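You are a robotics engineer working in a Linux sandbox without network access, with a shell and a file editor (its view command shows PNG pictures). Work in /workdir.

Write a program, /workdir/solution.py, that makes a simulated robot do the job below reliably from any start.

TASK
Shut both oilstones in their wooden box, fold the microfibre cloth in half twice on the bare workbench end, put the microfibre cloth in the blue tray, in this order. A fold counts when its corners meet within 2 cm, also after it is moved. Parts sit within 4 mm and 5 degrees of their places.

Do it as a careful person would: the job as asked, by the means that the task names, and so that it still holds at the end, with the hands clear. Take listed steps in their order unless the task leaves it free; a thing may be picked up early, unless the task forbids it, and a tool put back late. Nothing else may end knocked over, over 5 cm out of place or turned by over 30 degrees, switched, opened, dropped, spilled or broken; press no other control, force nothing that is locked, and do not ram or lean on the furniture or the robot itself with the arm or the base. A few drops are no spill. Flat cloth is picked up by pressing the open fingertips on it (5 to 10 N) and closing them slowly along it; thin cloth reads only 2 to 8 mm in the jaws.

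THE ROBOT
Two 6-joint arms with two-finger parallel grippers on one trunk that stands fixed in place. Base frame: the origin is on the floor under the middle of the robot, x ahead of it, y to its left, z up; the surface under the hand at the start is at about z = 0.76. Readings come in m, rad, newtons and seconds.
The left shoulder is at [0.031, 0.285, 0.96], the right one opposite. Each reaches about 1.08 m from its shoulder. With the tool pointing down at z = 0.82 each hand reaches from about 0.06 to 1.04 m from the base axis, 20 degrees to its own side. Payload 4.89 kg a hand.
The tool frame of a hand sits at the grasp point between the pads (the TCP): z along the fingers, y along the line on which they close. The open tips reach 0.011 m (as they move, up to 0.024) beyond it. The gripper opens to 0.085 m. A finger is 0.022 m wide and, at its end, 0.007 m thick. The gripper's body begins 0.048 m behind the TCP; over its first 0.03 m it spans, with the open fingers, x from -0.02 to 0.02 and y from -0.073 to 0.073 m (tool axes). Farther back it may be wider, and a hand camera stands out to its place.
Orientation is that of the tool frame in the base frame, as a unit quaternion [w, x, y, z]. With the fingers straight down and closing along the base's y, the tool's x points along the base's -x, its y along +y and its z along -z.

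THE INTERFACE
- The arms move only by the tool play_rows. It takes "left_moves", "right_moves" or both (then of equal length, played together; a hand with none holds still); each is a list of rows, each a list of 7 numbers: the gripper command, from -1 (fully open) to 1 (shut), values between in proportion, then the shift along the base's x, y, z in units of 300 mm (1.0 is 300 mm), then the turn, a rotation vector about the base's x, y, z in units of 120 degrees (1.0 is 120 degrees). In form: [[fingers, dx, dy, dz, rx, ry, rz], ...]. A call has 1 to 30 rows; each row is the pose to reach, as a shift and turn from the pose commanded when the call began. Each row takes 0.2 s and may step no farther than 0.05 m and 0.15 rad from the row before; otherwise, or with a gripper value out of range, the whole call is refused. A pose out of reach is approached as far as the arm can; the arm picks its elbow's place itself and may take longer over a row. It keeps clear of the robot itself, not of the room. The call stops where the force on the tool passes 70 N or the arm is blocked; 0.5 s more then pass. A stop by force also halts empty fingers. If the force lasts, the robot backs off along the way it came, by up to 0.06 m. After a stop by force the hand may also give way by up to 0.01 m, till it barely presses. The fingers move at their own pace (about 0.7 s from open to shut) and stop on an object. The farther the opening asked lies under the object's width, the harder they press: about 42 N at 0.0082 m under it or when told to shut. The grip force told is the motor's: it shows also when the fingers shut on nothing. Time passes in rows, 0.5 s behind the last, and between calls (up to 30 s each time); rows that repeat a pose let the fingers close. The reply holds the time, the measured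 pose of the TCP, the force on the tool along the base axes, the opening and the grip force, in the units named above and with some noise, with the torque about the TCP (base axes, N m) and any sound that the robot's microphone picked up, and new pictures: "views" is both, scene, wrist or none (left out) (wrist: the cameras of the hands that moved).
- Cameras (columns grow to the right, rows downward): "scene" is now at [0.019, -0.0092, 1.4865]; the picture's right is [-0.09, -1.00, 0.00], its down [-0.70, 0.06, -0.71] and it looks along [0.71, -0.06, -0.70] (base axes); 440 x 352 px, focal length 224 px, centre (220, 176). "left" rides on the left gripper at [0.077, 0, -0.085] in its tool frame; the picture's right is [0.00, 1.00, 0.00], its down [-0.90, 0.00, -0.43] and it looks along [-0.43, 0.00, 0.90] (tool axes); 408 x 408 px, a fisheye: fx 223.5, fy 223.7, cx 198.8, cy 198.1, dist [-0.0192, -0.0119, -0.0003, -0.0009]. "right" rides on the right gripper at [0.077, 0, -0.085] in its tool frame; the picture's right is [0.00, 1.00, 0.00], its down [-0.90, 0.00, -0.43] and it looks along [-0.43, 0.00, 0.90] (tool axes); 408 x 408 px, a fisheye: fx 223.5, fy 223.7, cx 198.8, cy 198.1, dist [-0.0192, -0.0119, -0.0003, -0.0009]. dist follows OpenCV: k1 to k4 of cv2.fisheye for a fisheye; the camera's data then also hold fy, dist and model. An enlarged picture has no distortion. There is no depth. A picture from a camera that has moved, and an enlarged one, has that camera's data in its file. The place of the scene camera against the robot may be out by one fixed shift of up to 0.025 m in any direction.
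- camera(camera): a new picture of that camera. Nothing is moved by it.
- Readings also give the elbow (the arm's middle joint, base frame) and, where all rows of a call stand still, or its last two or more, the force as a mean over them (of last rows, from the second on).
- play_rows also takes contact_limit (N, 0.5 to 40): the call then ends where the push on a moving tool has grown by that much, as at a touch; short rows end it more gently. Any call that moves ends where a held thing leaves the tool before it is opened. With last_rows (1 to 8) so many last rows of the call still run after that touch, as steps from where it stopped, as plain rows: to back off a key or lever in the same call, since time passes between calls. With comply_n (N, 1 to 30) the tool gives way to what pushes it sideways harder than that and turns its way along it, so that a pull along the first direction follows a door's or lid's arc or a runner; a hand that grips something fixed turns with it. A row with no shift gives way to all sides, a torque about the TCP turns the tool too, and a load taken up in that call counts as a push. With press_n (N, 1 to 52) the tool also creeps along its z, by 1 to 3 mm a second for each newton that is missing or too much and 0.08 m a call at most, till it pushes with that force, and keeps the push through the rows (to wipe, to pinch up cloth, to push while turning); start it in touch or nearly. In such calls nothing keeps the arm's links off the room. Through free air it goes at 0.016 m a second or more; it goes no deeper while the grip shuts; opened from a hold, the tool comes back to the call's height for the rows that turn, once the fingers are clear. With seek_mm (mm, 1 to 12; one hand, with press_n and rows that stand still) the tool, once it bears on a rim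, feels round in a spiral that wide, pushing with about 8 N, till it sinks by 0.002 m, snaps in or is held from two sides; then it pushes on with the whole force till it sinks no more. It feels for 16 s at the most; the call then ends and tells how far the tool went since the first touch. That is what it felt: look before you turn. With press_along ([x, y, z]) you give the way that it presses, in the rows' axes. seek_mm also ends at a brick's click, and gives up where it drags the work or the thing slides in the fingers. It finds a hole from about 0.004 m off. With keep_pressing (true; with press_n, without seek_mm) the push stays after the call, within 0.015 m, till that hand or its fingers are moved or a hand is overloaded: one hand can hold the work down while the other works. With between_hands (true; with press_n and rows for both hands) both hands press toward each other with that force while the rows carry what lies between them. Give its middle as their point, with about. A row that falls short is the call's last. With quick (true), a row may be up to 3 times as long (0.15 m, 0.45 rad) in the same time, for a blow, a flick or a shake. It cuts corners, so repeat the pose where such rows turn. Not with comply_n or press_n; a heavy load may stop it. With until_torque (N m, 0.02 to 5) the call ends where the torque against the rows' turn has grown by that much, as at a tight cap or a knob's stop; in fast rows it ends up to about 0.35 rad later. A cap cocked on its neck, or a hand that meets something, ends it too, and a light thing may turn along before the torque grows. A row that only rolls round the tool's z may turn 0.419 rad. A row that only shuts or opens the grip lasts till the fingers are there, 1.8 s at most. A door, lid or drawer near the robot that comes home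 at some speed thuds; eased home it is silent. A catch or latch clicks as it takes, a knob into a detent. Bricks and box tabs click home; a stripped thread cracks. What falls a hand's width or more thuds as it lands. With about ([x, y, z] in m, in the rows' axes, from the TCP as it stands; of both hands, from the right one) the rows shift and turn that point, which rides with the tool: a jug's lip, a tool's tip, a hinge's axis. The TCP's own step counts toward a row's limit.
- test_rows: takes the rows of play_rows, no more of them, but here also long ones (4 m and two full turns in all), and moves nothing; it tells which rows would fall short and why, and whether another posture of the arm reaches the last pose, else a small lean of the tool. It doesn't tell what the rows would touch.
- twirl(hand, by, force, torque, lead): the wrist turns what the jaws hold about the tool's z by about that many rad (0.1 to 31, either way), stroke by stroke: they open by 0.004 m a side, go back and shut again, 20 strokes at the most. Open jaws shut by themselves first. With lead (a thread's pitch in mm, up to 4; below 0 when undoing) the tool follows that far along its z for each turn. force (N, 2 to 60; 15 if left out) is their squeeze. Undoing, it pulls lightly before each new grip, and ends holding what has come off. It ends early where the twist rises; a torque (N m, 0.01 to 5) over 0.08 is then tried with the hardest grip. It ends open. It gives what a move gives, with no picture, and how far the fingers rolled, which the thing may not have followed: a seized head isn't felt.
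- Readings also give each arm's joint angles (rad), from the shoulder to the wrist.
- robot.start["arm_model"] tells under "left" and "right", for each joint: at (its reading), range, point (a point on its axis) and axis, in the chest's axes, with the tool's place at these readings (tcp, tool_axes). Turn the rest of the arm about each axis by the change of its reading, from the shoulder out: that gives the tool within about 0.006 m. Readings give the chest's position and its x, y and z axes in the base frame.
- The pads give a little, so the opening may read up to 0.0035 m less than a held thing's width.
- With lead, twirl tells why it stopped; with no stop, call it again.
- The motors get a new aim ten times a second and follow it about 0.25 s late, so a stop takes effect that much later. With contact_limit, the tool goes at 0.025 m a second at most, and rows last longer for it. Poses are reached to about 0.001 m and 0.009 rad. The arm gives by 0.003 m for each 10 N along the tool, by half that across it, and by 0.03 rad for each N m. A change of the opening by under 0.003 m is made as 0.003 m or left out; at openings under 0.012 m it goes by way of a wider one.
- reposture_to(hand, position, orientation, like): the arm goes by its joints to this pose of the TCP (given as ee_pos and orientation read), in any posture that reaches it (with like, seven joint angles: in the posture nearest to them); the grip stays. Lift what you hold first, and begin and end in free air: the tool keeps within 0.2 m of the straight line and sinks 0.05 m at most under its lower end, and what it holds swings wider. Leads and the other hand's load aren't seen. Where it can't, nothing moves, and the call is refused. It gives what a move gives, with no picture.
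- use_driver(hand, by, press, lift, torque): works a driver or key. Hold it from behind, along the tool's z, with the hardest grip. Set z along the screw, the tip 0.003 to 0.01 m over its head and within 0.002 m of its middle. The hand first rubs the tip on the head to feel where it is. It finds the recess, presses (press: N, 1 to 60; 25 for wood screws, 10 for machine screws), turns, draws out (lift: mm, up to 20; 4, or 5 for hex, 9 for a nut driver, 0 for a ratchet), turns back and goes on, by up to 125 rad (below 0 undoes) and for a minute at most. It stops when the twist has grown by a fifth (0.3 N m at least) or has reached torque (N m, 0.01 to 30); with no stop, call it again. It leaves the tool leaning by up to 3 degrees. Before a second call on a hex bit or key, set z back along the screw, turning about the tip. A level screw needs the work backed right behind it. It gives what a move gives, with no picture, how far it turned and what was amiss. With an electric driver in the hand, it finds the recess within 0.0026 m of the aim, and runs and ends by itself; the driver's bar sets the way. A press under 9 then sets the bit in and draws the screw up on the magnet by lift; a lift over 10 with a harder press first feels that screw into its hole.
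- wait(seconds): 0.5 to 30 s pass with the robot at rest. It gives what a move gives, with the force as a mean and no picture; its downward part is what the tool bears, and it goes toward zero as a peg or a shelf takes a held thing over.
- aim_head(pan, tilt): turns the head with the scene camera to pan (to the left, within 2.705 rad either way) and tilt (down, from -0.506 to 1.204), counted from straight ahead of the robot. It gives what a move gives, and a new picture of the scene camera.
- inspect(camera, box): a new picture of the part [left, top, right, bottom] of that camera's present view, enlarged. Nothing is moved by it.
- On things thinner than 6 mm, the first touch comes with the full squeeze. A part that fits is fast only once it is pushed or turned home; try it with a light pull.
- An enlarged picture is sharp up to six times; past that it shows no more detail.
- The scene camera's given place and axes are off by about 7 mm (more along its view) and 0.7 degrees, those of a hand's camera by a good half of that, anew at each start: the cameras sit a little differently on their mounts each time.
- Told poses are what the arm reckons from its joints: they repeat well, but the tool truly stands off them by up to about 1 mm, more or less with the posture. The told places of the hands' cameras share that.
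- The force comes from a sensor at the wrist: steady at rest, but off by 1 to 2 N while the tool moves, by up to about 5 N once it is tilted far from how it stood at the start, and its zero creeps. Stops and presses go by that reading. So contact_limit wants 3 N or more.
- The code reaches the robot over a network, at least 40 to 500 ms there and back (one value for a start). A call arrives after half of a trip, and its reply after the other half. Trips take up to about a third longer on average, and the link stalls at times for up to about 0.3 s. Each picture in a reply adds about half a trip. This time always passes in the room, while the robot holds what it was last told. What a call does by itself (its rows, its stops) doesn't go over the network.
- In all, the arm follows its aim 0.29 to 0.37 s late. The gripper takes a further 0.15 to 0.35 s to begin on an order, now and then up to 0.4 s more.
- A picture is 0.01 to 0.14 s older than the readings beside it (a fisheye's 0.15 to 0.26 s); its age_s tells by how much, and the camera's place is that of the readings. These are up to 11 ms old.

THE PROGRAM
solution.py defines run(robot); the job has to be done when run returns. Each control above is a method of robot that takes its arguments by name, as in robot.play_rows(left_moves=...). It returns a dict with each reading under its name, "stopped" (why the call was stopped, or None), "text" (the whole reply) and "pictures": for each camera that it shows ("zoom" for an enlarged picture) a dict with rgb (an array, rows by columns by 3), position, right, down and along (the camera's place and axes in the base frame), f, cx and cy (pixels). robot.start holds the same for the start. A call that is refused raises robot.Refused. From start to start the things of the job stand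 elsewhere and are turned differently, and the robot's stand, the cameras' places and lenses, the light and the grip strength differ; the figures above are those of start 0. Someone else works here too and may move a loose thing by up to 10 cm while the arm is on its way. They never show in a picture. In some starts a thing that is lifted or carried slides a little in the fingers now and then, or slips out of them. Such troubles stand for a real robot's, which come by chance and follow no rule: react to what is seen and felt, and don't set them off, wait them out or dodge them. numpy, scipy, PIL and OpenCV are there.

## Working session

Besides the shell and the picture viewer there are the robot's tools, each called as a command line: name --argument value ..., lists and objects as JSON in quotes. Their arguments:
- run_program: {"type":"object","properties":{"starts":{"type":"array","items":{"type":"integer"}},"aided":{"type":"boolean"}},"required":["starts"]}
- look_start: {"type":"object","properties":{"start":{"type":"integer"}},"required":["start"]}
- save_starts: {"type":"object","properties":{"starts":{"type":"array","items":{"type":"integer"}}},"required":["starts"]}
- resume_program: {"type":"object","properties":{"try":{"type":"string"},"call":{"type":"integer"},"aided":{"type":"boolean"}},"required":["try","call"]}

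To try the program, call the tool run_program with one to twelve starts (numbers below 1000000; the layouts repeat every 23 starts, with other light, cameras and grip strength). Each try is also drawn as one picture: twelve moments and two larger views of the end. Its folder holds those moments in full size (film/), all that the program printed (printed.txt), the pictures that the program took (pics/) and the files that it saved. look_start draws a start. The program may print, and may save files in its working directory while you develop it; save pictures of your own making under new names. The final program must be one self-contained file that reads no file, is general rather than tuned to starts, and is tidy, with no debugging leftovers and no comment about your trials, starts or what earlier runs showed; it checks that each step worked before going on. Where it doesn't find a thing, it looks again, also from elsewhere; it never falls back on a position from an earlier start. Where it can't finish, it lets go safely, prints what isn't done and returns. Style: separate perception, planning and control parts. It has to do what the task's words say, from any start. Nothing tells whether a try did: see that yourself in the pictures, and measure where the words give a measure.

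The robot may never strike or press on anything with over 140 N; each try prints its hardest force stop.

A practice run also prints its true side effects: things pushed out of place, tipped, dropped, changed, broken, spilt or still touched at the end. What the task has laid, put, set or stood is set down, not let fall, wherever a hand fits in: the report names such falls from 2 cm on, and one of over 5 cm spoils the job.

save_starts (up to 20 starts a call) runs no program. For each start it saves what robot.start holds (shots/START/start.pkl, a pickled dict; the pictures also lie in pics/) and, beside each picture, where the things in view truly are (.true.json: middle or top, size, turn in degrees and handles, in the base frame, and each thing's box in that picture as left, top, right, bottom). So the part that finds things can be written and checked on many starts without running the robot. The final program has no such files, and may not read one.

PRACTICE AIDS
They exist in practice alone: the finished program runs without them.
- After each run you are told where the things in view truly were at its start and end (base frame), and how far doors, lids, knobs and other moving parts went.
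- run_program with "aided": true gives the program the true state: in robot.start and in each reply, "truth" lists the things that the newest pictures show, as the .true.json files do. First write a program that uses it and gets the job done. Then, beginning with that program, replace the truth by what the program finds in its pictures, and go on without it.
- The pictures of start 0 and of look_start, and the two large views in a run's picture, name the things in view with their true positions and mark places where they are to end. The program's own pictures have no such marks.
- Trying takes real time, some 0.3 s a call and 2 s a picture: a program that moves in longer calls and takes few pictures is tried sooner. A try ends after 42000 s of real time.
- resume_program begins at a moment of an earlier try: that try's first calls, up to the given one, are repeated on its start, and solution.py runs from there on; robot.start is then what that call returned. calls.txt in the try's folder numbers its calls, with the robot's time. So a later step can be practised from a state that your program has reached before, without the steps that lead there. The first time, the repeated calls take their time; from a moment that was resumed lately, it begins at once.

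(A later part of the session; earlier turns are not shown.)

```bash
cd /workdir && cat src/e_plan.py src/f_control.py
```

```text
# ================================================================ planning

def route(poses, step):
    """Tool poses along straight legs through the given ones, no more than a step apart."""
    stops = [tool_coordinates(pose) for pose in poses]
    path = []
    for start, end in zip(stops, stops[1:]):
        change = end - start
        count = int(max(np.linalg.norm(change[:3]) / step, np.linalg.norm(change[3:]) / 0.13)) + 1
        for k in range(1, count + 1):
            at = start + change * k / count
            path.append(tool_pose(at[:3], at[3], at[4:]))
    return path


class Arm:
    """What an arm can reach, and how far its wrist stands out to the side."""

    def __init__(self, start, hand):
        model = start["arm_model"][hand]
        points, axes = np.array(model["point"]), np.array(model["axis"])
        links = points[3] - points[1], points[4] - points[3]
        self.side = SIDE[hand]
        self.shoulder = np.array(start["chest position"]) + points[0]
        self.length = sum(np.linalg.norm(np.cross(link, axes[1])) for link in links)
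        self.offset = (points[6] - points[0]) @ axes[1]
        self.wrist_length = abs((points[6] - points[5]) @ axes[5])
        self.hand_length = abs((np.array(model["tcp"]) - points[5]) @ axes[6])
        self.known_free = self.side * self.wrist(tool_pose(start[f"{hand}_ee_pos"], 0.0))[1]

    def outward(self, point):
        return bearing(point - self.shoulder)

    def wrist(self, pose):
        """Where the forearm ends for a pose of the tool."""
        flange = pose[:3, 3] - self.hand_length * pose[:3, 2]
        pan = self.outward(flange) - np.arcsin(self.offset / max(np.hypot(*(flange - self.shoulder)[:2]), 0.2))
        across = direction(pan + np.pi / 2)
        return flange - self.offset * across - self.wrist_length * unit(np.cross(pose[:3, 2], across))

    def spare(self, pose):
        """By how much the arm stays short of being straight."""
        return self.length - np.linalg.norm(self.wrist(pose) - self.shoulder)

    def sticks_out(self, pose):
        """How much farther to the side, where a wall may be, the wrist is than it has to be or has been."""
        upright = self.side * self.wrist(tool_pose(pose[:3, 3], 0.0))[1]
        return max(self.side * self.wrist(pose)[1] - max(upright, self.known_free), 0.0)

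    def leaning(self, pose, lean, about):
        return turned(pose, lean * direction(self.outward(about) - np.pi / 2), about)

    def lean_needed(self, pose, about, spare):
        for lean in np.radians(np.arange(0.0, 45.0, 0.5)):
            if self.spare(self.leaning(pose, lean, about)) >= spare:
                return lean
        raise Trouble("it lies out of reach")

    def within(self, pose, about=None, spare=0.006):
        """The pose, leaning outward about a point no more than the arm needs to get there."""
        about = pose[:3, 3] if about is None else about
        return self.leaning(pose, self.lean_needed(pose, about, spare), about)


def hold_on(part, lean):
    """The tool's pose in the frame of a part that it holds across the width, leaning along the length."""
    tips = (part.size[2] - part.grip_depth + 0.011 * np.sin(lean)) * UP
    return turned(tool_pose(tips + fingertip(part.size[1]) * UP, 0.0), (0.0, -lean, 0.0), tips)


def awkwardness(arm, tool):
    """A cost for having the tool at a pose where it should not have to lean any further."""
    point = tool[:3, 3]
    twist = abs(tool_coordinates(tool)[3] - arm.outward(point))
    return (5 * arm.lean_needed(tool, point, 0.003) + 40 * arm.sticks_out(tool)
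            + 0.02 * twist + 10 * max(twist - 2.2, 0.0))


def plan_hold(arm, part, source, target):
    """Which way round to take a part and to put it down, and how to hold it: (source, target, hold)."""
    def cost(choice):
        start, end, lean = choice
        hold = hold_on(part, lean)
        return lean + awkwardness(arm, start @ hold) + awkwardness(arm, shifted(end @ hold, 0.015 * UP))

    start, end, lean = min(product(both_ways(source), both_ways(target), np.radians(range(0, 18, 2))), key=cost)
    return start, end, hold_on(part, lean)


def viewpoint(arm, point, height, yaw):
    """The tool's pose that has its camera at a height over the bench, with a point in the clear part of the picture."""
    position = np.array([*point[:2], BENCH + height - CAMERA[2]]) + (CAMERA[0] - 0.12 * height) * direction(yaw)
    return arm.within(tool_pose(position, yaw), spare=0.015)


def search_views(arm, point, yaw, height):
    """Where to look for a thing from, and how widely: straight above, then higher, then from around."""
    yield viewpoint(arm, point, height, yaw), 1.5 * height
    yield viewpoint(arm, point, height + 0.10, 0.0), 0.6
    for dx, dy, turn in ((-0.10, 0.10, 0.5), (0.08, 0.12, -0.5), (-0.12, 0.0, 0.0), (0.0, 0.0, 1.2)):
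        yield viewpoint(arm, point + (dx, -arm.side * dy, 0.0), height + 0.04, -arm.side * turn), 0.7


def calibration_poses(arm, centre):
    """Poses over a point that differ in place, height and yaw."""
    return [arm.within(tool_pose((centre[0] + dx, centre[1] + arm.side * dy, BENCH + 0.16 + dz), -arm.side * yaw))
            for dx, dy, dz, yaw in ((0.0, 0.06, 0.08, 0.0), (0.02, -0.02, 0.0, 1.2),
                                    (0.10, -0.04, 0.05, 0.0), (0.02, 0.04, 0.0, -1.2))]


# ================================================================ control

class Rig:
    """The two arms and their cameras, driven by poses."""

    def __init__(self, robot):
        self.robot = robot
        self.reading = robot.start
        self.jaws = {hand: OPEN for hand in HANDS}
        self.aims = {hand: self.tool(hand) for hand in HANDS}
        self.arms = {hand: Arm(robot.start, hand) for hand in HANDS}
        self.calibrations = {camera: Calibration() for camera in (*HANDS, "scene")}

    def tool(self, hand):
        w, x, y, z = self.reading[f"{hand}_orientation"]
        return transform(self.reading[f"{hand}_ee_pos"], Rotation.from_quat([x, y, z, w]).as_rotvec())

    def width(self, hand):
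        return self.reading[f"{hand}_width"]

    def play(self, paths, **options):
        """Run paths, lists of (pose, opening) by hand, side by side. True if something stopped them."""
        length = max(map(len, paths.values()))
        paths = {hand: path + path[-1:] * (length - len(path)) for hand, path in paths.items()}
        for first in range(0, length, 30):
            pieces = {hand: path[first:first + 30] for hand, path in paths.items()}
            self.reading = self.robot.play_rows(**options, **{
                f"{hand}_moves": [self.row(self.aims[hand], *stop) for stop in piece] for hand, piece in pieces.items()})
            for hand, piece in pieces.items():
                aim, self.jaws[hand] = piece[-1]
                self.track(hand, aim, bool(self.reading["stopped"]) or "press_n" in options)
            if self.reading["stopped"]:
                return True
        return False

    def track(self, hand, aim, lost):
        """Keep an estimate of the commanded pose, which rows count from; single readings scatter about it."""
        aim = tool_coordinates(aim)
        miss = tool_coordinates(self.tool(hand)) - aim
        at = aim + miss * (1.0 if lost or np.linalg.norm(miss[:3]) > 0.003 else 0.35)
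        self.aims[hand] = tool_pose(at[:3], at[3], at[4:])

    @staticmethod
    def row(origin, pose, opening):
        shift = (pose[:3, 3] - origin[:3, 3]) / 0.3
        turn = Rotation.from_matrix(pose[:3, :3] @ origin[:3, :3].T).as_rotvec() / np.radians(120)
        return [float(value) for value in (1 - 2 * min(opening, OPEN) / OPEN, *shift, *turn)]

    def move_together(self, goals, opening=None, step=0.04, settle=0, **options):
        """Move hands through lists of poses. True if something stopped them."""
        paths = {}
        for hand, poses in goals.items():
            path = route([self.aims[hand], *poses], step)
            paths[hand] = [(pose, self.jaws[hand] if opening is None else opening)
                           for pose in path + path[-1:] * settle]
        return self.play(paths, **options)

    def move(self, hand, *poses, **options):
        return self.move_together({hand: poses}, **options)

    def travel(self, goals, opening=None, floor=BENCH + 0.10):
        """Bring empty hands to poses, staying above a height on the way."""
        def raised(hand, pose):
            return self.arms[hand].within(shifted(pose, max(floor - pose[2, 3], 0.0) * UP))

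        legs = {hand: [raised(hand, self.aims[hand]), raised(hand, goal), goal] for hand, goal in goals.items()}
        if self.move_together(legs, opening, settle=1):
            raise Trouble(f"the arm was stopped on its way ({self.reading['stopped']})")

    def feel(self, hand, pose, force):
        """Go slowly toward a pose. True if the tool touched something."""
        return self.move(hand, pose, step=0.004, contact_limit=force)

    def set_jaws(self, hand, opening):
        self.move(hand, self.aims[hand], opening=opening, settle=2)

    def withdraw(self, hand, opening, rise=0.05):
        """Let go, and lift the hand clear."""
        self.set_jaws(hand, opening)
        self.move(hand, self.arms[hand].within(shifted(self.aims[hand], rise * UP)), step=0.02)

    def park(self, *hands):
        """Raise hands and take them back in front of their shoulders."""
        self.travel({hand: tool_pose((0.5, SIDE[hand] * 0.33, BENCH + 0.29), 0.0) for hand in hands}, OPEN, BENCH + 0.20)

    def look(self, camera):
        picture = self.robot.camera(camera=camera)["pictures"][camera]
        blocks = gripper_blocks(self.tool(camera), self.width(camera)) if camera in HANDS else ()
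        return View(picture, self.calibrations[camera], blocks)

    def look_from(self, hand, pose):
        self.travel({hand: pose}, OPEN)
        return self.look(hand)
```

```bash
cd /workdir && cat src/g_job.py dev/devlog.py dev/box.py dev/rep.sh
```

```text
# ================================================================ the job

class Workbench:
    """What is known of the things on the bench, and how to find out."""

    def __init__(self, rig):
        self.rig = rig
        self.poses = {}
        self.load = ()      # the parts that are seated in the box

    def floor(self, part, point):
        """The height of what lies under a part at a point."""
        if part not in (TRAY, BOX):
            if overlaps(BOX, self.poses[BOX], point):
                return BENCH + (STACK if self.load and part is LID else BOX.size[2])
            if overlaps(TRAY, self.poses[TRAY], point):
                return TRAY_FLOOR
        return BENCH

    def overview(self):
        """Find the tray and the cloth roughly with the head's camera, turning it if need be."""
        ahead = np.array([0.72, -0.05, BENCH])
        for aim in (None, (0.0, 0.75), (-0.4, 0.7), (0.4, 0.7)):
            if aim:
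                self.rig.park(*HANDS)
                self.rig.robot.aim_head(pan=aim[0], tilt=aim[1])
            view = self.rig.look("scene")
            view = View(view.picture, Calibration(wood=bench_colour([view], ahead)))
            trays, cloths = patches(view, TRAY, ahead, 0.8), patches(view, CLOTH, ahead, 0.6)
            if trays and cloths:
                return trays[0], cloths[0]
        raise Trouble("the tray and the cloth are not to be seen")

    def survey(self):
        """Learn where things are, and how the right hand's camera sits."""
        self.poses[TRAY], self.poses[CLOTH] = self.overview()
        self.rig.park("left")
        self.calibrate("right")
        self.poses[BOX] = flat_pose(self.between() + (0.10, 0.0, 0.0), 0.0)
        self.locate(BOX, 0.33)
        self.locate(BOX)
        self.poses.update({part: self.poses[TRAY] for part in (LONG_STONE, SHORT_STONE, LID)})

    def between(self):
        """A point of the bench between the tray and the cloth."""
        return 0.55 * self.poses[TRAY][:3, 3] + 0.45 * self.poses[CLOTH][:3, 3]

    def calibrate(self, hand):
        views = []
        for back in (0.05, 0.10):
            views += [self.rig.look_from(hand, pose)
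                      for pose in calibration_poses(self.rig.arms[hand], self.between() - (back, 0.0, 0.0))]
            calibration = calibrate(views)
            if calibration:
                self.rig.calibrations[hand] = calibration
                log('cal', hand, r(calibration.mount), np.round(-np.diff(calibration.wood), 2))
                return
        raise Trouble(f"the bench shows too little grain to check the {hand} camera by")

    def spot(self, view, part, span=0.24, leaning=False, expected=False):
        """Look for a part in a view, at its last place and around it. True if it is there.

        Less evidence will do for a part that is just where it is expected."""
        last, load = self.poses[part], self.load if part is BOX else ()
        starts = [flat_pose((*pose[:2, 3], self.floor(part, pose[:3, 3])), yaw_of(pose))
                  for pose in (last, *guesses(view, part, last[:3, 3], span, load))
                  if not load or pose[:3, 0] @ last[:3, 0] > 0]
        fits = [(*fit_lying(view, part, start, load), 0.0) for start in starts]
        if expected:
            fits.append((*fit_lying(view, part, last, load, 0.002), 0.1))
        if leaning:
            fits += [(*fit_leaning(view, part, start), -0.1) for start in (last, *starts)]
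        pose, share, credit = max(fits, key=lambda fit: fit[1] + fit[2])
        log('spot', part.name, round(share, 2), credit, r(pose[:3, 3]), r(yaw_of(pose), 57.3), r(tilt_of(pose), 57.3), 'moved', r(np.linalg.norm((pose - last)[:2, 3])), 'ERR', terr(part, pose), '' if share + 1.5 * credit > part.evidence else 'MISS')
        if share + 1.5 * credit < part.evidence:
            return False
        if part is TRAY:
            pose = flat_pose(pose[:3, 3], nearest_angle(yaw_of(pose), yaw_of(last), np.pi / 2))
        self.poses[part] = pose
        return True

    def locate(self, part, height=0.20, leaning=False):
        """Go and find a part, from several sides if need be. Gives the view that shows it."""
        arm, point = self.rig.arms["right"], self.poses[part][:3, 3]
        yaw = nearest_angle(yaw_of(self.poses[part]), arm.outward(point), np.pi) if part is BOX else 0.0
        for pose, span in search_views(arm, point, yaw, height):
            view = self.rig.look_from("right", pose)
            if self.spot(view, part, span, leaning):
                return view
        raise Trouble(f"the {part.name} is not to be seen")


class Packing:
    """The right hand puts the stones in the box and the lid on it."""
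    hand = "right"

    def __init__(self, rig, bench):
        self.rig, self.bench, self.arm = rig, bench, rig.arms[self.hand]
        self.homes = {}     # where each part lay at first, in the frame of the tray

    def run(self):
        for part in (LONG_STONE, SHORT_STONE, LID):
            self.pack(part)

    def pack(self, part):
        trouble = None
        for attempt in range(6):
            try:
                self.bring(part, attempt)
                if self.is_seated(part):
                    return
            except Trouble as latest:
                trouble = latest
                log('TROUBLE', trouble)
        raise trouble or Trouble(f"the {part.name} does not stay in its place")

    def bring(self, part, attempt):
        seat, hold = self.take(part, attempt)
        try:
            self.put_in(part, seat, hold)
        except Trouble:
            if self.holds(part):
                self.put_back(part, hold)
            raise
        finally:
            self.bench.poses[part] = self.rig.tool(self.hand) @ np.linalg.inv(hold)
            self.rig.withdraw(self.hand, part.size[1] + 0.014)

    def holds(self, part):
        return abs(self.rig.width(self.hand) - part.size[1]) < 0.005

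    def carry(self, part, *poses, step=0.025):
        stopped = self.rig.move(self.hand, *poses, step=step, settle=1)
        if stopped or not self.holds(part):
            raise Trouble(f"the {part.name} was lost or held up on its way")

    def over(self, pose, hold):
        """The tool's pose that holds a part level over a pose, just clear of all else on the bench."""
        level = flat_pose((*pose[:2, 3], max(CARRY_HEIGHT, pose[2, 3] + 0.02)), yaw_of(pose))
        return self.arm.within(level @ hold)

    def lift(self, part, hold):
        tool = self.rig.aims[self.hand]
        rise = max(CARRY_HEIGHT - (tool @ np.linalg.inv(hold))[2, 3], 0.0)
        self.carry(part, self.arm.within(shifted(tool, rise * UP)), step=0.012)

    def approach(self, part, leaning):
        """Find a part, and stand over it with open fingers: (its pose, its seat, the hold)."""
        rig, bench = self.rig, self.bench
        for _ in range(4):
            view = bench.locate(TRAY, 0.28)
            if not (overlaps(TRAY, bench.poses[TRAY], bench.poses[part][:3, 3]) and bench.spot(view, part, 0.3, leaning)):
                bench.locate(part, 0.22, leaning)
            source, seat, hold = plan_hold(self.arm, part, bench.poses[part], seat_in(bench.poses[BOX], part))
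            rig.travel({self.hand: self.arm.within(shifted(source @ hold, 0.045 * UP))}, OPEN)
            found = bench.spot(rig.look(self.hand), part, 0.24, leaning, expected=True)
            if found and np.linalg.norm((bench.poses[part] - source)[:3, 3]) < 0.012:
                return turned_like(bench.poses[part], source), seat, hold
        raise Trouble(f"the {part.name} does not stay in one place")

    def take(self, part, attempt):
        """Grip a part where it lies: (its seat, the hold)."""
        rig = self.rig
        source, seat, hold = self.approach(part, attempt > 0)
        self.homes.setdefault(part, np.linalg.inv(self.bench.poses[TRAY]) @ source)
        log('take', part.name, 'lean', r(tilt_of(hold), 57.3), 'yaws', r([yaw_of(source), yaw_of(seat)], 57.3), 'spare', r(self.arm.spare(seat @ hold)))
        grip, opening = self.arm.within(source @ hold, spare=0.002), part.size[1] + (0.02, 0.01)[attempt % 2]
        rig.move(self.hand, shifted(grip, 0.025 * UP), opening=opening, settle=1)
        rig.feel(self.hand, grip, 6)
        if rig.tool(self.hand)[2, 3] - grip[2, 3] < 0.006:
            rig.set_jaws(self.hand, 0.0)
            if self.holds(part):
                return seat, np.linalg.inv(source) @ rig.tool(self.hand)
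        rig.withdraw(self.hand, opening)
        raise Trouble(f"the fingers did not get hold of the {part.name}")

    def take_aim(self, part, seat, hold):
        """Hold a part beside the box and measure both in one picture: (seat, hold)."""
        rig, bench = self.rig, self.bench
        misses = 0
        for _ in range(8):
            box = turned_like(bench.poses[BOX], seat)
            near = -np.sign(box[:3, 1] @ direction(self.arm.outward(box[:3, 3])))
            along, aside = ((0.03, 0.075), (0.03, -0.075), (0.09, 0.04), (-0.06, -0.04))[misses % 4]
            self.carry(part, self.over(box @ transform((along, near * aside, 0.0)), hold))
            view, tool = rig.look(self.hand), rig.tool(self.hand)
            held, share = fit_held(view, part, tool @ np.linalg.inv(hold))
            log('   held', round(share, 2), r((hold @ np.linalg.inv(tool) @ held)[:3, 3]), r(Rotation.from_matrix((hold @ np.linalg.inv(tool) @ held)[:3, :3]).as_rotvec(), 57.3), 'ERR', terr(part, held))
            if share < 0.3:
                raise Trouble(f"the {part.name} does not sit right in the fingers")
            hold = np.linalg.inv(held) @ tool
            if not bench.spot(view.behind(part_block(part, held)), BOX, 0.3, expected=True):
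                misses += 1
            elif np.linalg.norm((turned_like(bench.poses[BOX], box) - box)[:2, [0, 3]] * (0.1, 1.0)) < 0.015:
                return turned_like(seat_in(bench.poses[BOX], part), seat), hold
            else:
                misses = 0
        raise Trouble("the box is not where it was")

    def put_in(self, part, seat, hold):
        """Lower a part into its seat by feel, aiming anew if it meets the rim."""
        rig = self.rig
        for _ in range(4):
            self.lift(part, hold)
            seat, hold = self.take_aim(part, seat, hold)
            start = self.arm.within(shifted(seat @ hold, 0.019 * UP), about=seat[:3, 3] + 0.012 * UP, spare=0.002)
            tips = apply(seat @ hold, fingertip(part.size[1]) * UP)
            if tilt_of(start @ np.linalg.inv(hold)) > 0.07 or tips[2] < BENCH + BOX.size[2] - 0.002:
                raise Trouble(f"the {part.name} cannot go in the way it is held")
            self.carry(part, self.over(seat, hold), start, step=0.015)
            log('  over', r(tool_coordinates(rig.tool(self.hand)) - tool_coordinates(start)), 'extra tilt', r(tilt_of(start @ np.linalg.inv(hold)), 57.3), 'TRUE', trel(part))
            for force in (5, 8, 12):
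                touched = rig.feel(self.hand, shifted(start, -0.024 * UP), force)
                gap = rig.tool(self.hand)[2, 3] - start[2, 3] + 0.019
                log('  down', force, touched, r(gap))
                if not self.holds(part):
                    raise Trouble(f"the {part.name} slipped out of the fingers")
                if touched and abs(gap) < 0.0035:
                    return
                if not touched:
                    break
        raise Trouble(f"the {part.name} does not go home")

    def put_back(self, part, hold):
        home = turned_like(self.bench.poses[TRAY] @ self.homes[part], self.rig.tool(self.hand) @ np.linalg.inv(hold))
        self.lift(part, hold)
        self.carry(part, self.over(home, hold))
        self.rig.feel(self.hand, self.arm.within(shifted(home @ hold, -0.015 * UP), spare=0.002), 5)

    def is_seated(self, part):
        """Look whether a part sits in its place."""
        bench = self.bench
        box, load = bench.poses[BOX], (LID,) if part is LID else (*bench.load, part)
        yaw = nearest_angle(yaw_of(box), self.arm.outward(box[:3, 3]), np.pi)
        for turn in (0.6, -0.6):
            view = self.rig.look_from(self.hand, viewpoint(self.arm, box[:3, 3], 0.20, yaw + turn))
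            box, share = fit_lying(view, BOX, box, load)
            pose, own = fit_lying(view, part, seat_in(box, part), spread=0.003)
            off = np.linalg.inv(seat_in(box, part)) @ pose
            log('check', part.name, round(share, 2), round(own, 2), r(off[:3, 3]), r(yaw_of(off), 57.3), 'TRUE', trel(part))
            if min(share, own) > 0.45 and np.linalg.norm(off[:3, 3]) < 0.004 and abs(yaw_of(off)) < np.radians(5):
                bench.poses[BOX], bench.load = box, load
                return True
        return False




import os as _os, re as _re, pickle as _pickle, time as _time
_log = open('log.txt', 'a')
def log(*a):
    print(*a, file=_log, flush=True)
START = int((_re.findall(r'start(\d+)', _os.getcwd()) or [0])[-1])
TRUTH = {}
SHOTS = []
def note(rep):
    for t in rep.get('truth') or []: TRUTH[t['name']] = t
class Spy:
    def __init__(s, robot):
        s._r = robot; s.start = robot.start; s.Refused = robot.Refused; note(robot.start); s.n = 0
    def __getattr__(s, name):
        f = getattr(s._r, name)
        def call(**kw):
            rep = f(**kw); note(rep); s.n += 1; s.last = rep
            if rep.get('stopped') and 'changed by as much' not in rep['stopped']: log('  STOP', s.n, rep['stopped'][:200])
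            for line in rep['text'].split('\n'):
                if 'joints allow' in line or line.startswith('taken'): continue
                if ':' not in line[:45] or any(w in line for w in ('sound', 'heard', 'short', 'thud')):
                    if 'changed by as much' not in line: log('  TEXT', s.n, line[:200])
            return rep
        return call
def true_pose(part):
    t = TRUTH[part.name]
    return flat_pose([t['centre'][0], t['centre'][1], t['centre'][2] - part.size[2] / 2], np.radians(t['yaw']))
def r(x, k=1000): return np.round(np.asarray(x) * k, 1).tolist()
def terr(part, pose):
    if part.name not in TRUTH: return None
    t = true_pose(part)
    return r((pose - t)[:3, 3]), r(nearest_angle(yaw_of(pose) - yaw_of(t), 0, {BOX: 2 * np.pi, TRAY: np.pi / 2}.get(part, np.pi)), 57.3), TRUTH[part.name].get('tilt')
def trel(part):
    if part.name not in TRUTH or BOX.name not in TRUTH: return None
    e = np.linalg.inv(seat_in(true_pose(BOX), part)) @ true_pose(part)
    return r(e[:3, 3]), r(nearest_angle(yaw_of(e), 0, np.pi), 57.3), TRUTH[part.name].get('tilt')
_look = Rig.look
def _spy_look(self, camera):
    v = _look(self, camera)
    SHOTS.append(dict(n=self.robot.n, cam=camera, picture=v.picture, mount=np.array(v.calibration.mount), wood=np.array(v.calibration.wood), blocks=v.blocks, truth=dict(TRUTH), tool=self.tool(camera) if camera in HANDS else None))
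    log(f'[{self.robot.n} {camera} t={self.reading["time_s"]}]')
    return v
Rig.look = _spy_look
def dev_run(robot, body):
    import traceback
    try: body(Spy(robot))
    except Exception as e: log('EXCEPTION', traceback.format_exc()); print('EXCEPTION', repr(e))
    _pickle.dump(SHOTS, open('shots.pkl', 'wb'))
def run(robot):
    def body(robot):
        rig = Rig(robot); bench = Workbench(rig)
        bench.survey(); Packing(rig, bench).run(); log('DONE', rig.reading['time_s'])
        rig.park('right'); bench.calibrate('left')
        for h in (0.40, 0.34):
            rig.look_from('left', viewpoint(rig.arms['left'], bench.poses[CLOTH][:3, 3], h, 0.0))
    dev_run(robot, body)
#!/bin/bash
# brief report of a run's logs
for d in /workdir/runs/$1_start*; do echo "== $(basename $d) $(grep -h DONE $d/log.txt) $(grep -c '^\[' $d/log.txt) shots"; grep -E "$2" $d/log.txt | cut -c1-${3:-190}; done
```

```bash
cd /workdir && cat src/c_calib.py src/d1_parts.py
```

```text
def grain(area):
    """The fine pattern of a map, freed from light and shade."""
    grey = np.log(area.rgb.mean(-1) + 8.0)
    fine = cv2.GaussianBlur(grey, (0, 0), 1.0) - cv2.GaussianBlur(grey, (0, 0), 4.0)
    return fine / np.sqrt(cv2.GaussianBlur(fine ** 2, (0, 0), 8.0) + 1e-4)


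def peak_of(scores):
    """The top of a grid of scores, between the cells, and its sharpness as a matrix; None at the border."""
    i, j = np.unravel_index(scores.argmax(), scores.shape)
    if min(i, j) < 1 or max(i, j) > len(scores) - 2:
        return None
    near = scores[i - 1:i + 2, j - 1:j + 2]
    slope = np.array([near[2, 1] - near[0, 1], near[1, 2] - near[1, 0]]) / 2
    mixed = (near[0, 0] + near[2, 2] - near[0, 2] - near[2, 0]) / 4
    bend = -np.array([[np.diff(near[:, 1], 2)[0], mixed], [mixed, np.diff(near[1], 2)[0]]])
    if np.linalg.eigvalsh(bend)[0] < 1e-3:
        return None
    return np.array([i, j]) + np.linalg.solve(bend, slope), np.linalg.cholesky(bend).T


def matching_spots(first, second, reach, half=16):
    """Spots where two maps of the bare bench show the same grain: (in one, in the other, weight)."""
    patterns = grain(first), grain(second)
    bare = [area.seen & (area.off_tint() < 0.2) for area in (first, second)]
    usable = cv2.erode((bare[0] & bare[1]).astype(np.uint8), np.ones((2 * half + 1,) * 2))
    far = half + reach
    for i, j in product(range(far, len(usable) - far, half), repeat=2):
        if usable[i, j]:
            scores = cv2.matchTemplate(patterns[1][i - far:i + far + 1, j - far:j + far + 1],
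                                       patterns[0][i - half:i + half + 1, j - half:j + half + 1], cv2.TM_CCOEFF_NORMED)
            peak = peak_of(scores) if scores.max() > 0.6 else None
            if peak:
                yield first.place((i, j)), second.place(peak[0] + (i, j) - reach), peak[1]


def bench_colour(views, centre):
    """The colour of the bench, in logarithms: the warmest one that covers much of it, taken out of the glare."""
    maps = [Map(view, centre, BENCH, 0.6, 0.005) for view in views]
    colours = np.log(np.concatenate([area.rgb[area.seen] for area in maps]) + 4.0)
    warmth = colours[:, 0] - colours[:, 2]
    wood = colours[abs(warmth - np.percentile(warmth, 82)) < 0.1]
    return np.median(wood[wood[:, 0] <= max(np.log(0.75 * WHITE), np.percentile(wood[:, 0], 15))], axis=0)


def calibrate(views):
    """Learn about a hand's camera from views of the bench: it sits so that they agree. None if too few spots match."""
    mount = np.zeros(6)
    centre = np.mean([view.eye for view in views], axis=0)
    wood = bench_colour(views, centre)
    for step, reach in ((0.002, 10), (0.0012, 4)):
        views = [View(view.picture, Calibration(mount, wood), view.blocks) for view in views]
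        maps = [Map(view, centre, BENCH, 0.55, step) for view in views]
        pairs, rays, weights = [], [], []
        for a, b in combinations(range(len(views)), 2):
            for here, there, weight in matching_spots(maps[a], maps[b], reach):
                pairs.append((a, b))
                rays.append([(spot - views[k].eye) @ views[k].pose[:3, :3] for k, spot in ((a, here), (b, there))])
                weights.append(weight)
        if len(pairs) < 40:
            return None
        rays, weights, told = np.array(rays), np.array(weights), np.array([view.told for view in views])[np.array(pairs)]

        def misses(guess):
            poses = told @ transform(guess[:3], guess[3:])
            eyes, ways = poses[..., :3, 3], np.einsum("...ij,...j", poses[..., :3, :3], rays)
            spots = eyes + ways * (BENCH - eyes[..., 2:]) / ways[..., 2:]
            apart = np.einsum("...ij,...j", weights, (spots[:, 0] - spots[:, 1])[:, :2])
            return np.append(apart / 0.0002, guess / np.repeat([0.01, 0.02], 3))

        for loss in ("soft_l1", "cauchy"):
            mount = least_squares(misses, mount, loss=loss, x_scale=0.001).x
    return Calibration(mount, wood)


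def bell(value, width):
    return np.exp(-0.5 * (value / width) ** 2)


def block_edges(middle, size, count=20):
    """Points along the twelve edges of a block, each with the normals of the two faces that meet there."""
    for along, first, second in ((0, 1, 2), (1, 0, 2), (2, 0, 1)):
        steps = np.linspace(-0.41, 0.41, count // 4 if along == 2 else count)[:, None] * size[along] * np.eye(3)[along]
        for a, b in product((-1, 1), repeat=2):
            normals = a * np.eye(3)[first], b * np.eye(3)[second]
            yield middle + steps + sum(normals) * np.array(size) / 2, normals


def visible_edges(part, eye):
    """Points on the edges of a part that face an eye, in the part's frame: (points, directions, on the outline)."""
    edges = []
    for points, normals in block_edges(part.size[2] / 2 * UP, part.size):
        back, front = sorted(normals, key=lambda normal: (eye - points[0]) @ normal)
        away, toward = (eye - points[0]) @ back, (eye - points[0]) @ front
        if away > 0:
            edges += [(points[2 * k::4] - part.bevel * normals[k], np.cross(back, front), False) for k in (0, 1)]
        elif toward > 0:
            bulge = unit(toward * back - away * front) - back - front
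            edges.append((points + part.bevel * bulge, np.cross(back, front), True))
    for middle, length, width, floor in part.pockets:
        centre = np.array([middle, 0.0, (floor + part.size[2]) / 2])
        for points, normals in block_edges(centre, (length, width, part.size[2] - floor), 12):
            at_rim = points + (eye - points) * (part.size[2] - points[:, 2:]) / (eye[2] - points[:, 2:])
            open_to_eye = (abs(at_rim - centre)[:, :2] < (length / 2 - 0.002, width / 2 - 0.002)).all(-1)
            edges.append((points if normals[1][2] > 0 else points[open_to_eye], np.cross(*normals), False))
    counts = [len(edge[0]) for edge in edges]
    points, directions, outer = zip(*edges)
    return np.concatenate(points), np.repeat(directions, counts, axis=0), np.repeat(outer, counts)


def edge_marks(view, part, points, directions, outer, reach, count=6):
    """Across each edge point of a part: (the normal in the picture, offsets of edges there, their strengths).

    An edge of the outline counts fully where the part's tint ends at it, any other where the tint goes on."""
    pixels = view.pixels(points)
    tangents = view.pixels(points + 0.001 * directions) - pixels
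    normals = tangents[:, ::-1] * (1, -1) / (np.linalg.norm(tangents, axis=1, keepdims=True) + 1e-9)
    offsets = np.arange(-reach - 2, reach + 2.1, 0.5)
    lines = pixels[:, None] + offsets[:, None] * normals[:, None]
    profile = np.mean([view.sample(lines + k * normals[:, None, ::-1] * (1, -1)) for k in (-2.4, -1.2, 0, 1.2, 2.4)], axis=0)
    slope = ndimage.gaussian_filter1d(profile, 1.4, axis=1, order=1) / (ndimage.gaussian_filter1d(profile, 4.0, axis=1) + 12.0)
    strength = 2 * np.hypot(slope.mean(-1), 1.5 * (slope[..., 0] - slope[..., 2]))
    before, here, after = strength[:, :-2], strength[:, 1:-1], strength[:, 2:]
    places = offsets[1:-1] + 0.25 * np.clip((after - before) / (2 * here - before - after + 1e-9), -1, 1)
    strength = np.where((here > before) & (here >= after), here ** 2 / (here ** 2 + 0.06 ** 2), 0.0)
    off = np.pad(view.off_tint(ndimage.gaussian_filter1d(profile, 1.5, axis=1), part.tint), ((0, 0), (5, 5)), "edge")
    inside, outside = off[:, :-12], off[:, 12:]
    ending = bell(inside, 0.2) * np.clip((outside - inside) / 0.08, 0, 1)
    strength *= 0.5 + 0.5 * np.where(outer[:, None], ending, bell(np.maximum(inside, outside), 0.15))
    best = np.argsort(-strength, axis=1)[:, :count]
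    return normals, np.take_along_axis(places, best, 1), np.take_along_axis(strength, best, 1)


def shown_edges(view, part, pose, load):
    """For a part and for each one seated in it: it, and its edges that a view can see, in the first part's frame."""
    eye = apply(np.linalg.inv(pose), view.eye)
    for solid in (part, *load):
        seat = np.zeros(3) if solid is part else np.array(solid.seat)
        points, directions, outer = visible_edges(solid, eye - seat)
        others = [part_block(other, seat_in(pose, other)) for other in load if other is not solid]
        keep = view.behind(*others).sees(apply(pose, points + seat))
        if solid is not part:
            keep &= points[:, 2] + seat[2] > part.size[2] + 0.002
        if keep.any():
            yield solid, points[keep] + seat, directions[keep], outer[keep]


def best_change(rates, offsets, strengths, guesses, drift):
    """From many guesses, the change of a pose that puts most model points on edges: (change, share of the points)."""
    def support(changes, width):
        return strengths * bell(offsets - (changes @ rates.T)[..., None], width)

    for width, kept in ((2.2, 100), (1.5, 60), (1.0, 20), (1.0, 5), (0.7, 2), (0.7, 1), (0.7, 1)):
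        weights = support(guesses, width)
        weights = weights[np.argsort(0.01 * ((drift + guesses) ** 2).sum(-1) - weights.max(-1).mean(-1))[:kept]] / 2
        stiffness = np.einsum("gn,ni,nj->gij", weights.sum(-1), rates, rates, optimize=True) + np.eye(6)
        guesses = np.linalg.solve(stiffness, ((weights * offsets).sum(-1) @ rates - drift)[..., None])[..., 0]
    return guesses[0], support(guesses, 1.0).max(-1).mean()


def fit_edges(view, part, pose, spread, load=()):
    """Move a part, with those seated in it, till its edges lie on edges of a picture: (pose, share that do).

    The spread tells how far off the pose may be, as shifts and turns about the part's middle."""
    middle, drift = transform(part.size[2] / 2 * UP), np.zeros(6)

    def moved(change):
        return pose @ middle @ transform(*np.split((drift + change) * spread, 2)) @ np.linalg.inv(middle)

    for tries, scatter in ((1000, 1.3), (200, 0.5), (1, 0.0)):
        now, marks = moved(0), []
        for solid, points, directions, outer in shown_edges(view, part, now, load):
            flow = np.stack([view.pixels(apply(moved(0.01 * axis), points)) - view.pixels(apply(now, points))
                             for axis in np.eye(6)], -1).clip(-1, 1) / 0.01
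            reach = np.clip(2.5 * scatter * np.linalg.norm(flow, axis=(1, 2)).mean(), 5, 30)
            normals, offsets, strengths = edge_marks(view, solid, apply(now, points), directions @ now[:3, :3].T, outer, reach)
            marks.append((np.einsum("ni,nij->nj", normals, flow), offsets, strengths))
        if sum(len(mark[0]) for mark in marks) < 25:
            return pose, 0.0
        guesses = scatter * np.random.default_rng(0).normal(size=(tries, 6)) * np.linspace(0, 1, tries)[:, None] ** 0.3
        change, share = best_change(*map(np.concatenate, zip(*marks)), guesses, drift)
        drift = drift + change
    return moved(0), share


def patches(view, part, centre, span):
    """Places where a view shows a patch of a part's size and tint, best first."""
    step = max(part.size[1] / 24, 0.003)
    area = Map(view, centre, BENCH + part.size[2] / 2, span + part.size[0], step)
    like = ((bell(area.off_tint(part.tint), 0.09) - 0.4 * bell(area.off_tint(), 0.05) - 0.3) * area.seen).astype(np.float32)
    half = np.array(part.size[:2]) / 2
    reach = int(np.hypot(*half) / step) + 5
    grid = np.stack(np.meshgrid(*[np.arange(-reach, reach + 1) * step] * 2, indexing="ij"), -1)
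    yaws, scores = np.radians(np.arange(0, 180, 5)), []
    for yaw in yaws:
        beyond = (abs(grid @ flat_pose((0, 0, 0), yaw)[:2, :2]) - half).max(-1) / step
        inside, around = (beyond < 0) & (beyond > -8), (beyond > 1) & (beyond < 4)
        scores.append(cv2.filter2D(like, -1, inside / inside.sum() - around / around.sum(), borderType=cv2.BORDER_CONSTANT))
    best, turn = np.max(scores, axis=0), np.argmax(scores, axis=0)
    tops = np.argwhere((best == ndimage.maximum_filter(best, 9)) & (best > 0.2))
    return [flat_pose(area.place((i, j)) - part.size[2] / 2 * UP, yaws[turn[i, j]])
            for i, j in sorted(tops, key=lambda top: -best[tuple(top)])]


def fit_lying(view, part, guess, load=(), spread=0.006):
    return fit_edges(view, part, guess, spread * np.array([1, 1, 0, 0, 0, 2 / part.size[0]]), load)


def fit_leaning(view, part, guess):
    """Fit a part that may have come to rest on something."""
    spread = (0.006, 0.006, 0.005, 0.12, 0.012 / part.size[0], 0.012 / part.size[0])
    return fit_edges(view, part, fit_edges(view, part, shifted(guess, 0.008 * UP), spread)[0], np.array(spread) / 2)


def fit_held(view, part, guess):
    """Fit a part in the fingers, where it may have slid or swung."""
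    return fit_edges(view, part, guess, (0.004, 0.0005, 0.005, 0.003, 0.08, 0.003))


def guesses(view, part, centre, span, load=()):
    """Poses on the bench, in a square about a centre, at which a view may show a part with its load."""
    marker = LID if LID in load else LONG_STONE if LONG_STONE in load else part
    offset = np.eye(4) if marker is part else transform((-marker.seat[0], 0.0, 0.0))
    return [pose @ transform(turn=turn * UP) @ offset
            for pose in patches(view, marker, centre, span)[:4] for turn in {0.0, part.mistakable}]
```

```bash
cd /workdir && for s in 5 9 14 19 1 2; do echo "== $s"; grep -E "take|over|down|TROUBLE|check|STOP" runs/016_start$s/log.txt | cut -c1-200; done
```

```text
== 5
take long oilstone lean 0.0 yaws [89.2, -7.2] spare 45.8
  over [-0.1, 0.4, -0.0, -5.4, -1.3, 2.0] extra tilt 0.0 TRUE ([0.7, 0.4, 16.0], 0.0, 3)
  down 5 True 4.3
  down 8 True 3.8
  down 12 True 2.3
check long oilstone 0.67 0.68 [0.1, 1.9, 0.0] -0.2 TRUE ([-0.1, -0.7, 0.0], 0.0, 0)
take short oilstone lean 6.0 yaws [-91.3, -7.0] spare 6.1
  over [0.2, 0.0, 0.1, 6.0, 4.7, -1.5] extra tilt 0.0 TRUE ([1.3, 0.6, 18.0], 1.0, 0)
  down 5 True 10.8
  down 8 True 9.9
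  down 12 False 1.0
  over [-0.1, -0.1, -0.6, 3.1, -2.6, -0.8] extra tilt 0.0 TRUE ([1.4, -0.3, 18.0], 1.0, 1)
  down 5 True 10.2
  down 8 True 9.8
  down 12 True 7.3
  over [-0.2, 0.3, 0.6, -2.1, 3.7, -0.8] extra tilt 3.0 TRUE ([-0.6, -0.6, 19.0], 0.0, 3)
  down 5 True 8.0
  down 8 True 2.1
check short oilstone 0.65 0.64 [1.2, 0.1, 0.0] -0.1 TRUE ([-0.6, -0.6, 0.0], 0.0, 0)
take wooden lid lean 0.0 yaws [85.3, -7.1] spare 17.5
  over [-0.0, -0.1, -0.0, -1.4, -3.1, 4.5] extra tilt 0.0 TRUE ([1.1, -0.9, 19.5], 1.0, 1)
  down 5 True -0.4
check wooden lid 0.8 0.77 [0.0, 0.1, 0.0] -0.0 TRUE ([1.1, -0.9, -0.5], 1.0, 0)
== 9
take long oilstone lean 0.0 yaws [92.7, 9.8] spare 66.0
  over [0.1, -0.2, 0.6, -2.7, 2.2, 2.9] extra tilt 0.0 TRUE ([0.6, 0.1, 19.0], 0.0, 0)
  down 5 True 1.1
check long oilstone 0.73 0.7 [0.2, 1.2, 0.0] 2.4 TRUE ([0.6, 0.1, 0.0], 0.0, 0)
take short oilstone lean 4.0 yaws [-87.9, 9.3] spare 11.1
  over [-0.1, 0.0, -0.3, -2.3, -3.2, -2.0] extra tilt 0.0 TRUE ([0.7, 0.1, 18.0], 0.0, 1)
  down 5 True 9.5
  down 8 True 8.7
  down 12 False 1.3
  over [-0.2, 0.2, 0.4, 4.8, 5.5, -3.5] extra tilt 0.0 TRUE ([0.7, 0.1, 18.0], 0.0, 1)
  down 5 True 9.5
  down 8 True 8.9
  down 12 False 1.0
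  over [-0.2, -0.1, 0.1, -4.7, 1.1, -3.1] extra tilt 0.0 TRUE ([0.7, 0.1, 18.0], 0.0, 1)
  down 5 True 9.3
  down 8 True 8.3
  down 12 False 1.2
  over [-0.1, -0.3, -0.5, -5.9, 5.9, 5.1] extra tilt 0.0 TRUE ([0.7, 0.1, 18.0], 0.0, 0)
  down 5 True 9.0
  down 8 True 1.2
check short oilstone 0.78 0.79 [0.4, 0.0, 0.0] 0.5 TRUE ([-0.3, 0.2, 0.0], 0.0, 0)
take wooden lid lean 0.0 yaws [88.4, 10.0] spare 34.3
  over [0.0, -0.3, 0.1, 2.7, 0.7, -0.5] extra tilt 0.0 TRUE ([-0.8, 1.2, 19.5], 0.0, 1)
  down 5 True -0.9
check wooden lid 0.82 0.82 [-0.0, -0.0, 0.0] -0.0 TRUE ([0.2, 1.0, -0.5], 0.0, 0)
== 14
take long oilstone lean 0.0 yaws [-85.1, 7.0] spare 48.5
  over [-0.5, -0.4, -0.5, -1.0, -0.2, 3.6] extra tilt 0.0 TRUE ([-0.3, -0.3, 17.0], 0.0, 1)
  down 5 True 1.2
check long oilstone 0.7 0.74 [1.0, 0.2, 0.0] 0.3 TRUE ([0.7, -0.4, 0.0], 0.0, 0)
take short oilstone lean 8.0 yaws [94.7, 6.5] spare 11.6
  over [-0.0, 0.5, 0.8, 2.5, -0.5, -4.5] extra tilt 0.0 TRUE ([1.4, 0.3, 18.0], 0.0, 1)
  down 5 True 10.9
  down 8 True 10.1
  down 12 True 9.8
  over [-0.1, 0.3, -0.5, 0.0, -3.4, 3.7] extra tilt 0.0 TRUE ([1.4, 0.3, 18.0], 0.0, 1)
  down 5 True 10.0
  down 8 True 9.3
  down 12 True 8.4
  over [-0.4, -0.5, 0.4, -0.8, 0.0, -0.4] extra tilt 1.5 TRUE ([0.3, -0.5, 18.0], 0.0, 3)
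  down 5 True 9.1
  down 8 True 8.1
  down 12 True 2.3
check short oilstone 0.67 0.7 [-0.9, -0.2, 0.0] 0.8 TRUE ([-1.7, -0.3, 0.0], 0.0, 0)
take wooden lid lean 0.0 yaws [91.0, 6.7] spare 15.3
  over [0.4, 0.4, -0.4, -4.3, -0.3, 0.7] extra tilt 0.0 TRUE ([1.1, 0.9, 17.5], 0.0, 0)
  down 5 True 0.5
check wooden lid 0.77 0.77 [0.0, -0.1, 0.0] 0.1 TRUE ([2.0, -0.2, -0.5], 0.0, 0)
== 19
take long oilstone lean 0.0 yaws [92.3, 37.0] spare 61.8
  over [0.2, -0.3, -0.3, -5.2, 0.2, -1.5] extra tilt 0.0 TRUE ([-1.4, -0.1, 20.0], 0.0, 2)
  down 5 True 6.0
  down 8 True 0.5
check long oilstone 0.63 0.79 [1.3, 0.4, 0.0] 0.9 TRUE ([0.6, 0.9, 0.0], 0.0, 0)
take short oilstone lean 4.0 yaws [-90.4, 35.9] spare 13.0
  over [0.3, -0.1, 0.3, -5.6, -2.2, 1.3] extra tilt 0.0 TRUE ([0.2, -1.5, 16.0], 0.0, 3)
  down 5 True 12.2
  down 8 True 4.1
  down 12 True 3.9
  over [-0.5, 0.1, -0.2, 4.6, 1.5, 1.3] extra tilt 0.0 TRUE ([0.2, -1.5, 17.0], 0.0, 1)
  down 5 True 1.3
check short oilstone 0.69 0.72 [-0.2, -0.1, 0.0] 0.7 TRUE ([-0.6, -0.9, 0.0], 0.0, 0)
take wooden lid lean 0.0 yaws [88.4, 35.6] spare 34.6
  over [-0.3, 0.2, -0.1, -5.2, -1.7, -7.3] extra tilt 0.0 TRUE ([-0.6, -0.8, 19.5], -2.0, 1)
  down 5 True -0.2
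check wooden lid 0.76 0.76 [0.0, 0.0, 0.0] -0.0 TRUE ([0.0, 0.0, -0.5], -1.0, 0)
== 1
take long oilstone lean 0.0 yaws [5.7, -32.1] spare 97.8
  over [0.1, -0.0, 0.3, 1.9, -0.7, 3.5] extra tilt 0.0 TRUE ([0.3, 0.3, 20.0], 0.0, 0)
  down 5 True -0.3
check long oilstone 0.7 0.62 [0.3, -0.3, 0.0] -1.2 TRUE ([0.3, 0.3, 0.0], 0.0, 0)
take short oilstone lean 0.0 yaws [4.4, -32.0] spare 49.3
  over [0.3, -0.2, 0.1, 0.1, -1.0, -2.3] extra tilt 0.0 TRUE ([-0.1, -0.2, 20.0], 0.0, 1)
  down 5 True -0.5
check short oilstone 0.79 0.93 [-0.0, -0.1, 0.0] -0.1 TRUE ([-0.1, -0.2, 0.0], 0.0, 0)
take wooden lid lean 0.0 yaws [0.3, -32.1] spare 78.4
  over [0.2, 0.0, 0.3, 4.2, 3.2, 0.1] extra tilt 0.0 TRUE ([0.0, 0.0, 19.5], 0.0, 0)
  down 5 True 1.7
check wooden lid 0.79 0.79 [-0.1, 0.0, 0.0] -0.0 TRUE ([0.8, 0.5, 2.5], 0.0, 2)
== 2
take long oilstone lean 0.0 yaws [98.3, 64.9] spare 75.1
TROUBLE the fingers did not get hold of the long oilstone
take long oilstone lean 0.0 yaws [105.4, 64.9] spare 75.1
  over [0.6, -0.6, -0.4, 0.5, 4.7, -3.5] extra tilt 0.0 TRUE ([-1.4, -1.4, 21.0], 0.0, 1)
  down 5 True -1.9
check long oilstone 0.72 0.76 [0.1, -0.1, 0.0] -0.4 TRUE ([0.5, -0.5, 0.0], 0.0, 0)
take short oilstone lean 0.0 yaws [-81.1, 64.8] spare 21.7
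  over [0.0, 0.2, 0.2, 1.8, -3.7, -0.0] extra tilt 0.0 TRUE ([0.6, -0.8, 19.0], 0.0, 1)
  down 5 True 0.2
check short oilstone 0.74 0.74 [0.7, -0.0, 0.0] 1.3 TRUE ([-0.7, -0.3, 0.0], 0.0, 0)
take wooden lid lean 0.0 yaws [94.6, 65.0] spare 53.5
  over [0.3, -0.1, 0.7, 0.5, -1.8, -5.8] extra tilt 0.0 TRUE ([-0.9, -0.4, 18.5], 0.0, 0)
  down 5 True 1.0
check wooden lid 0.83 0.83 [-0.0, 0.0, 0.0] 0.0 TRUE ([-0.9, -0.4, -0.5], 0.0, 0)
```

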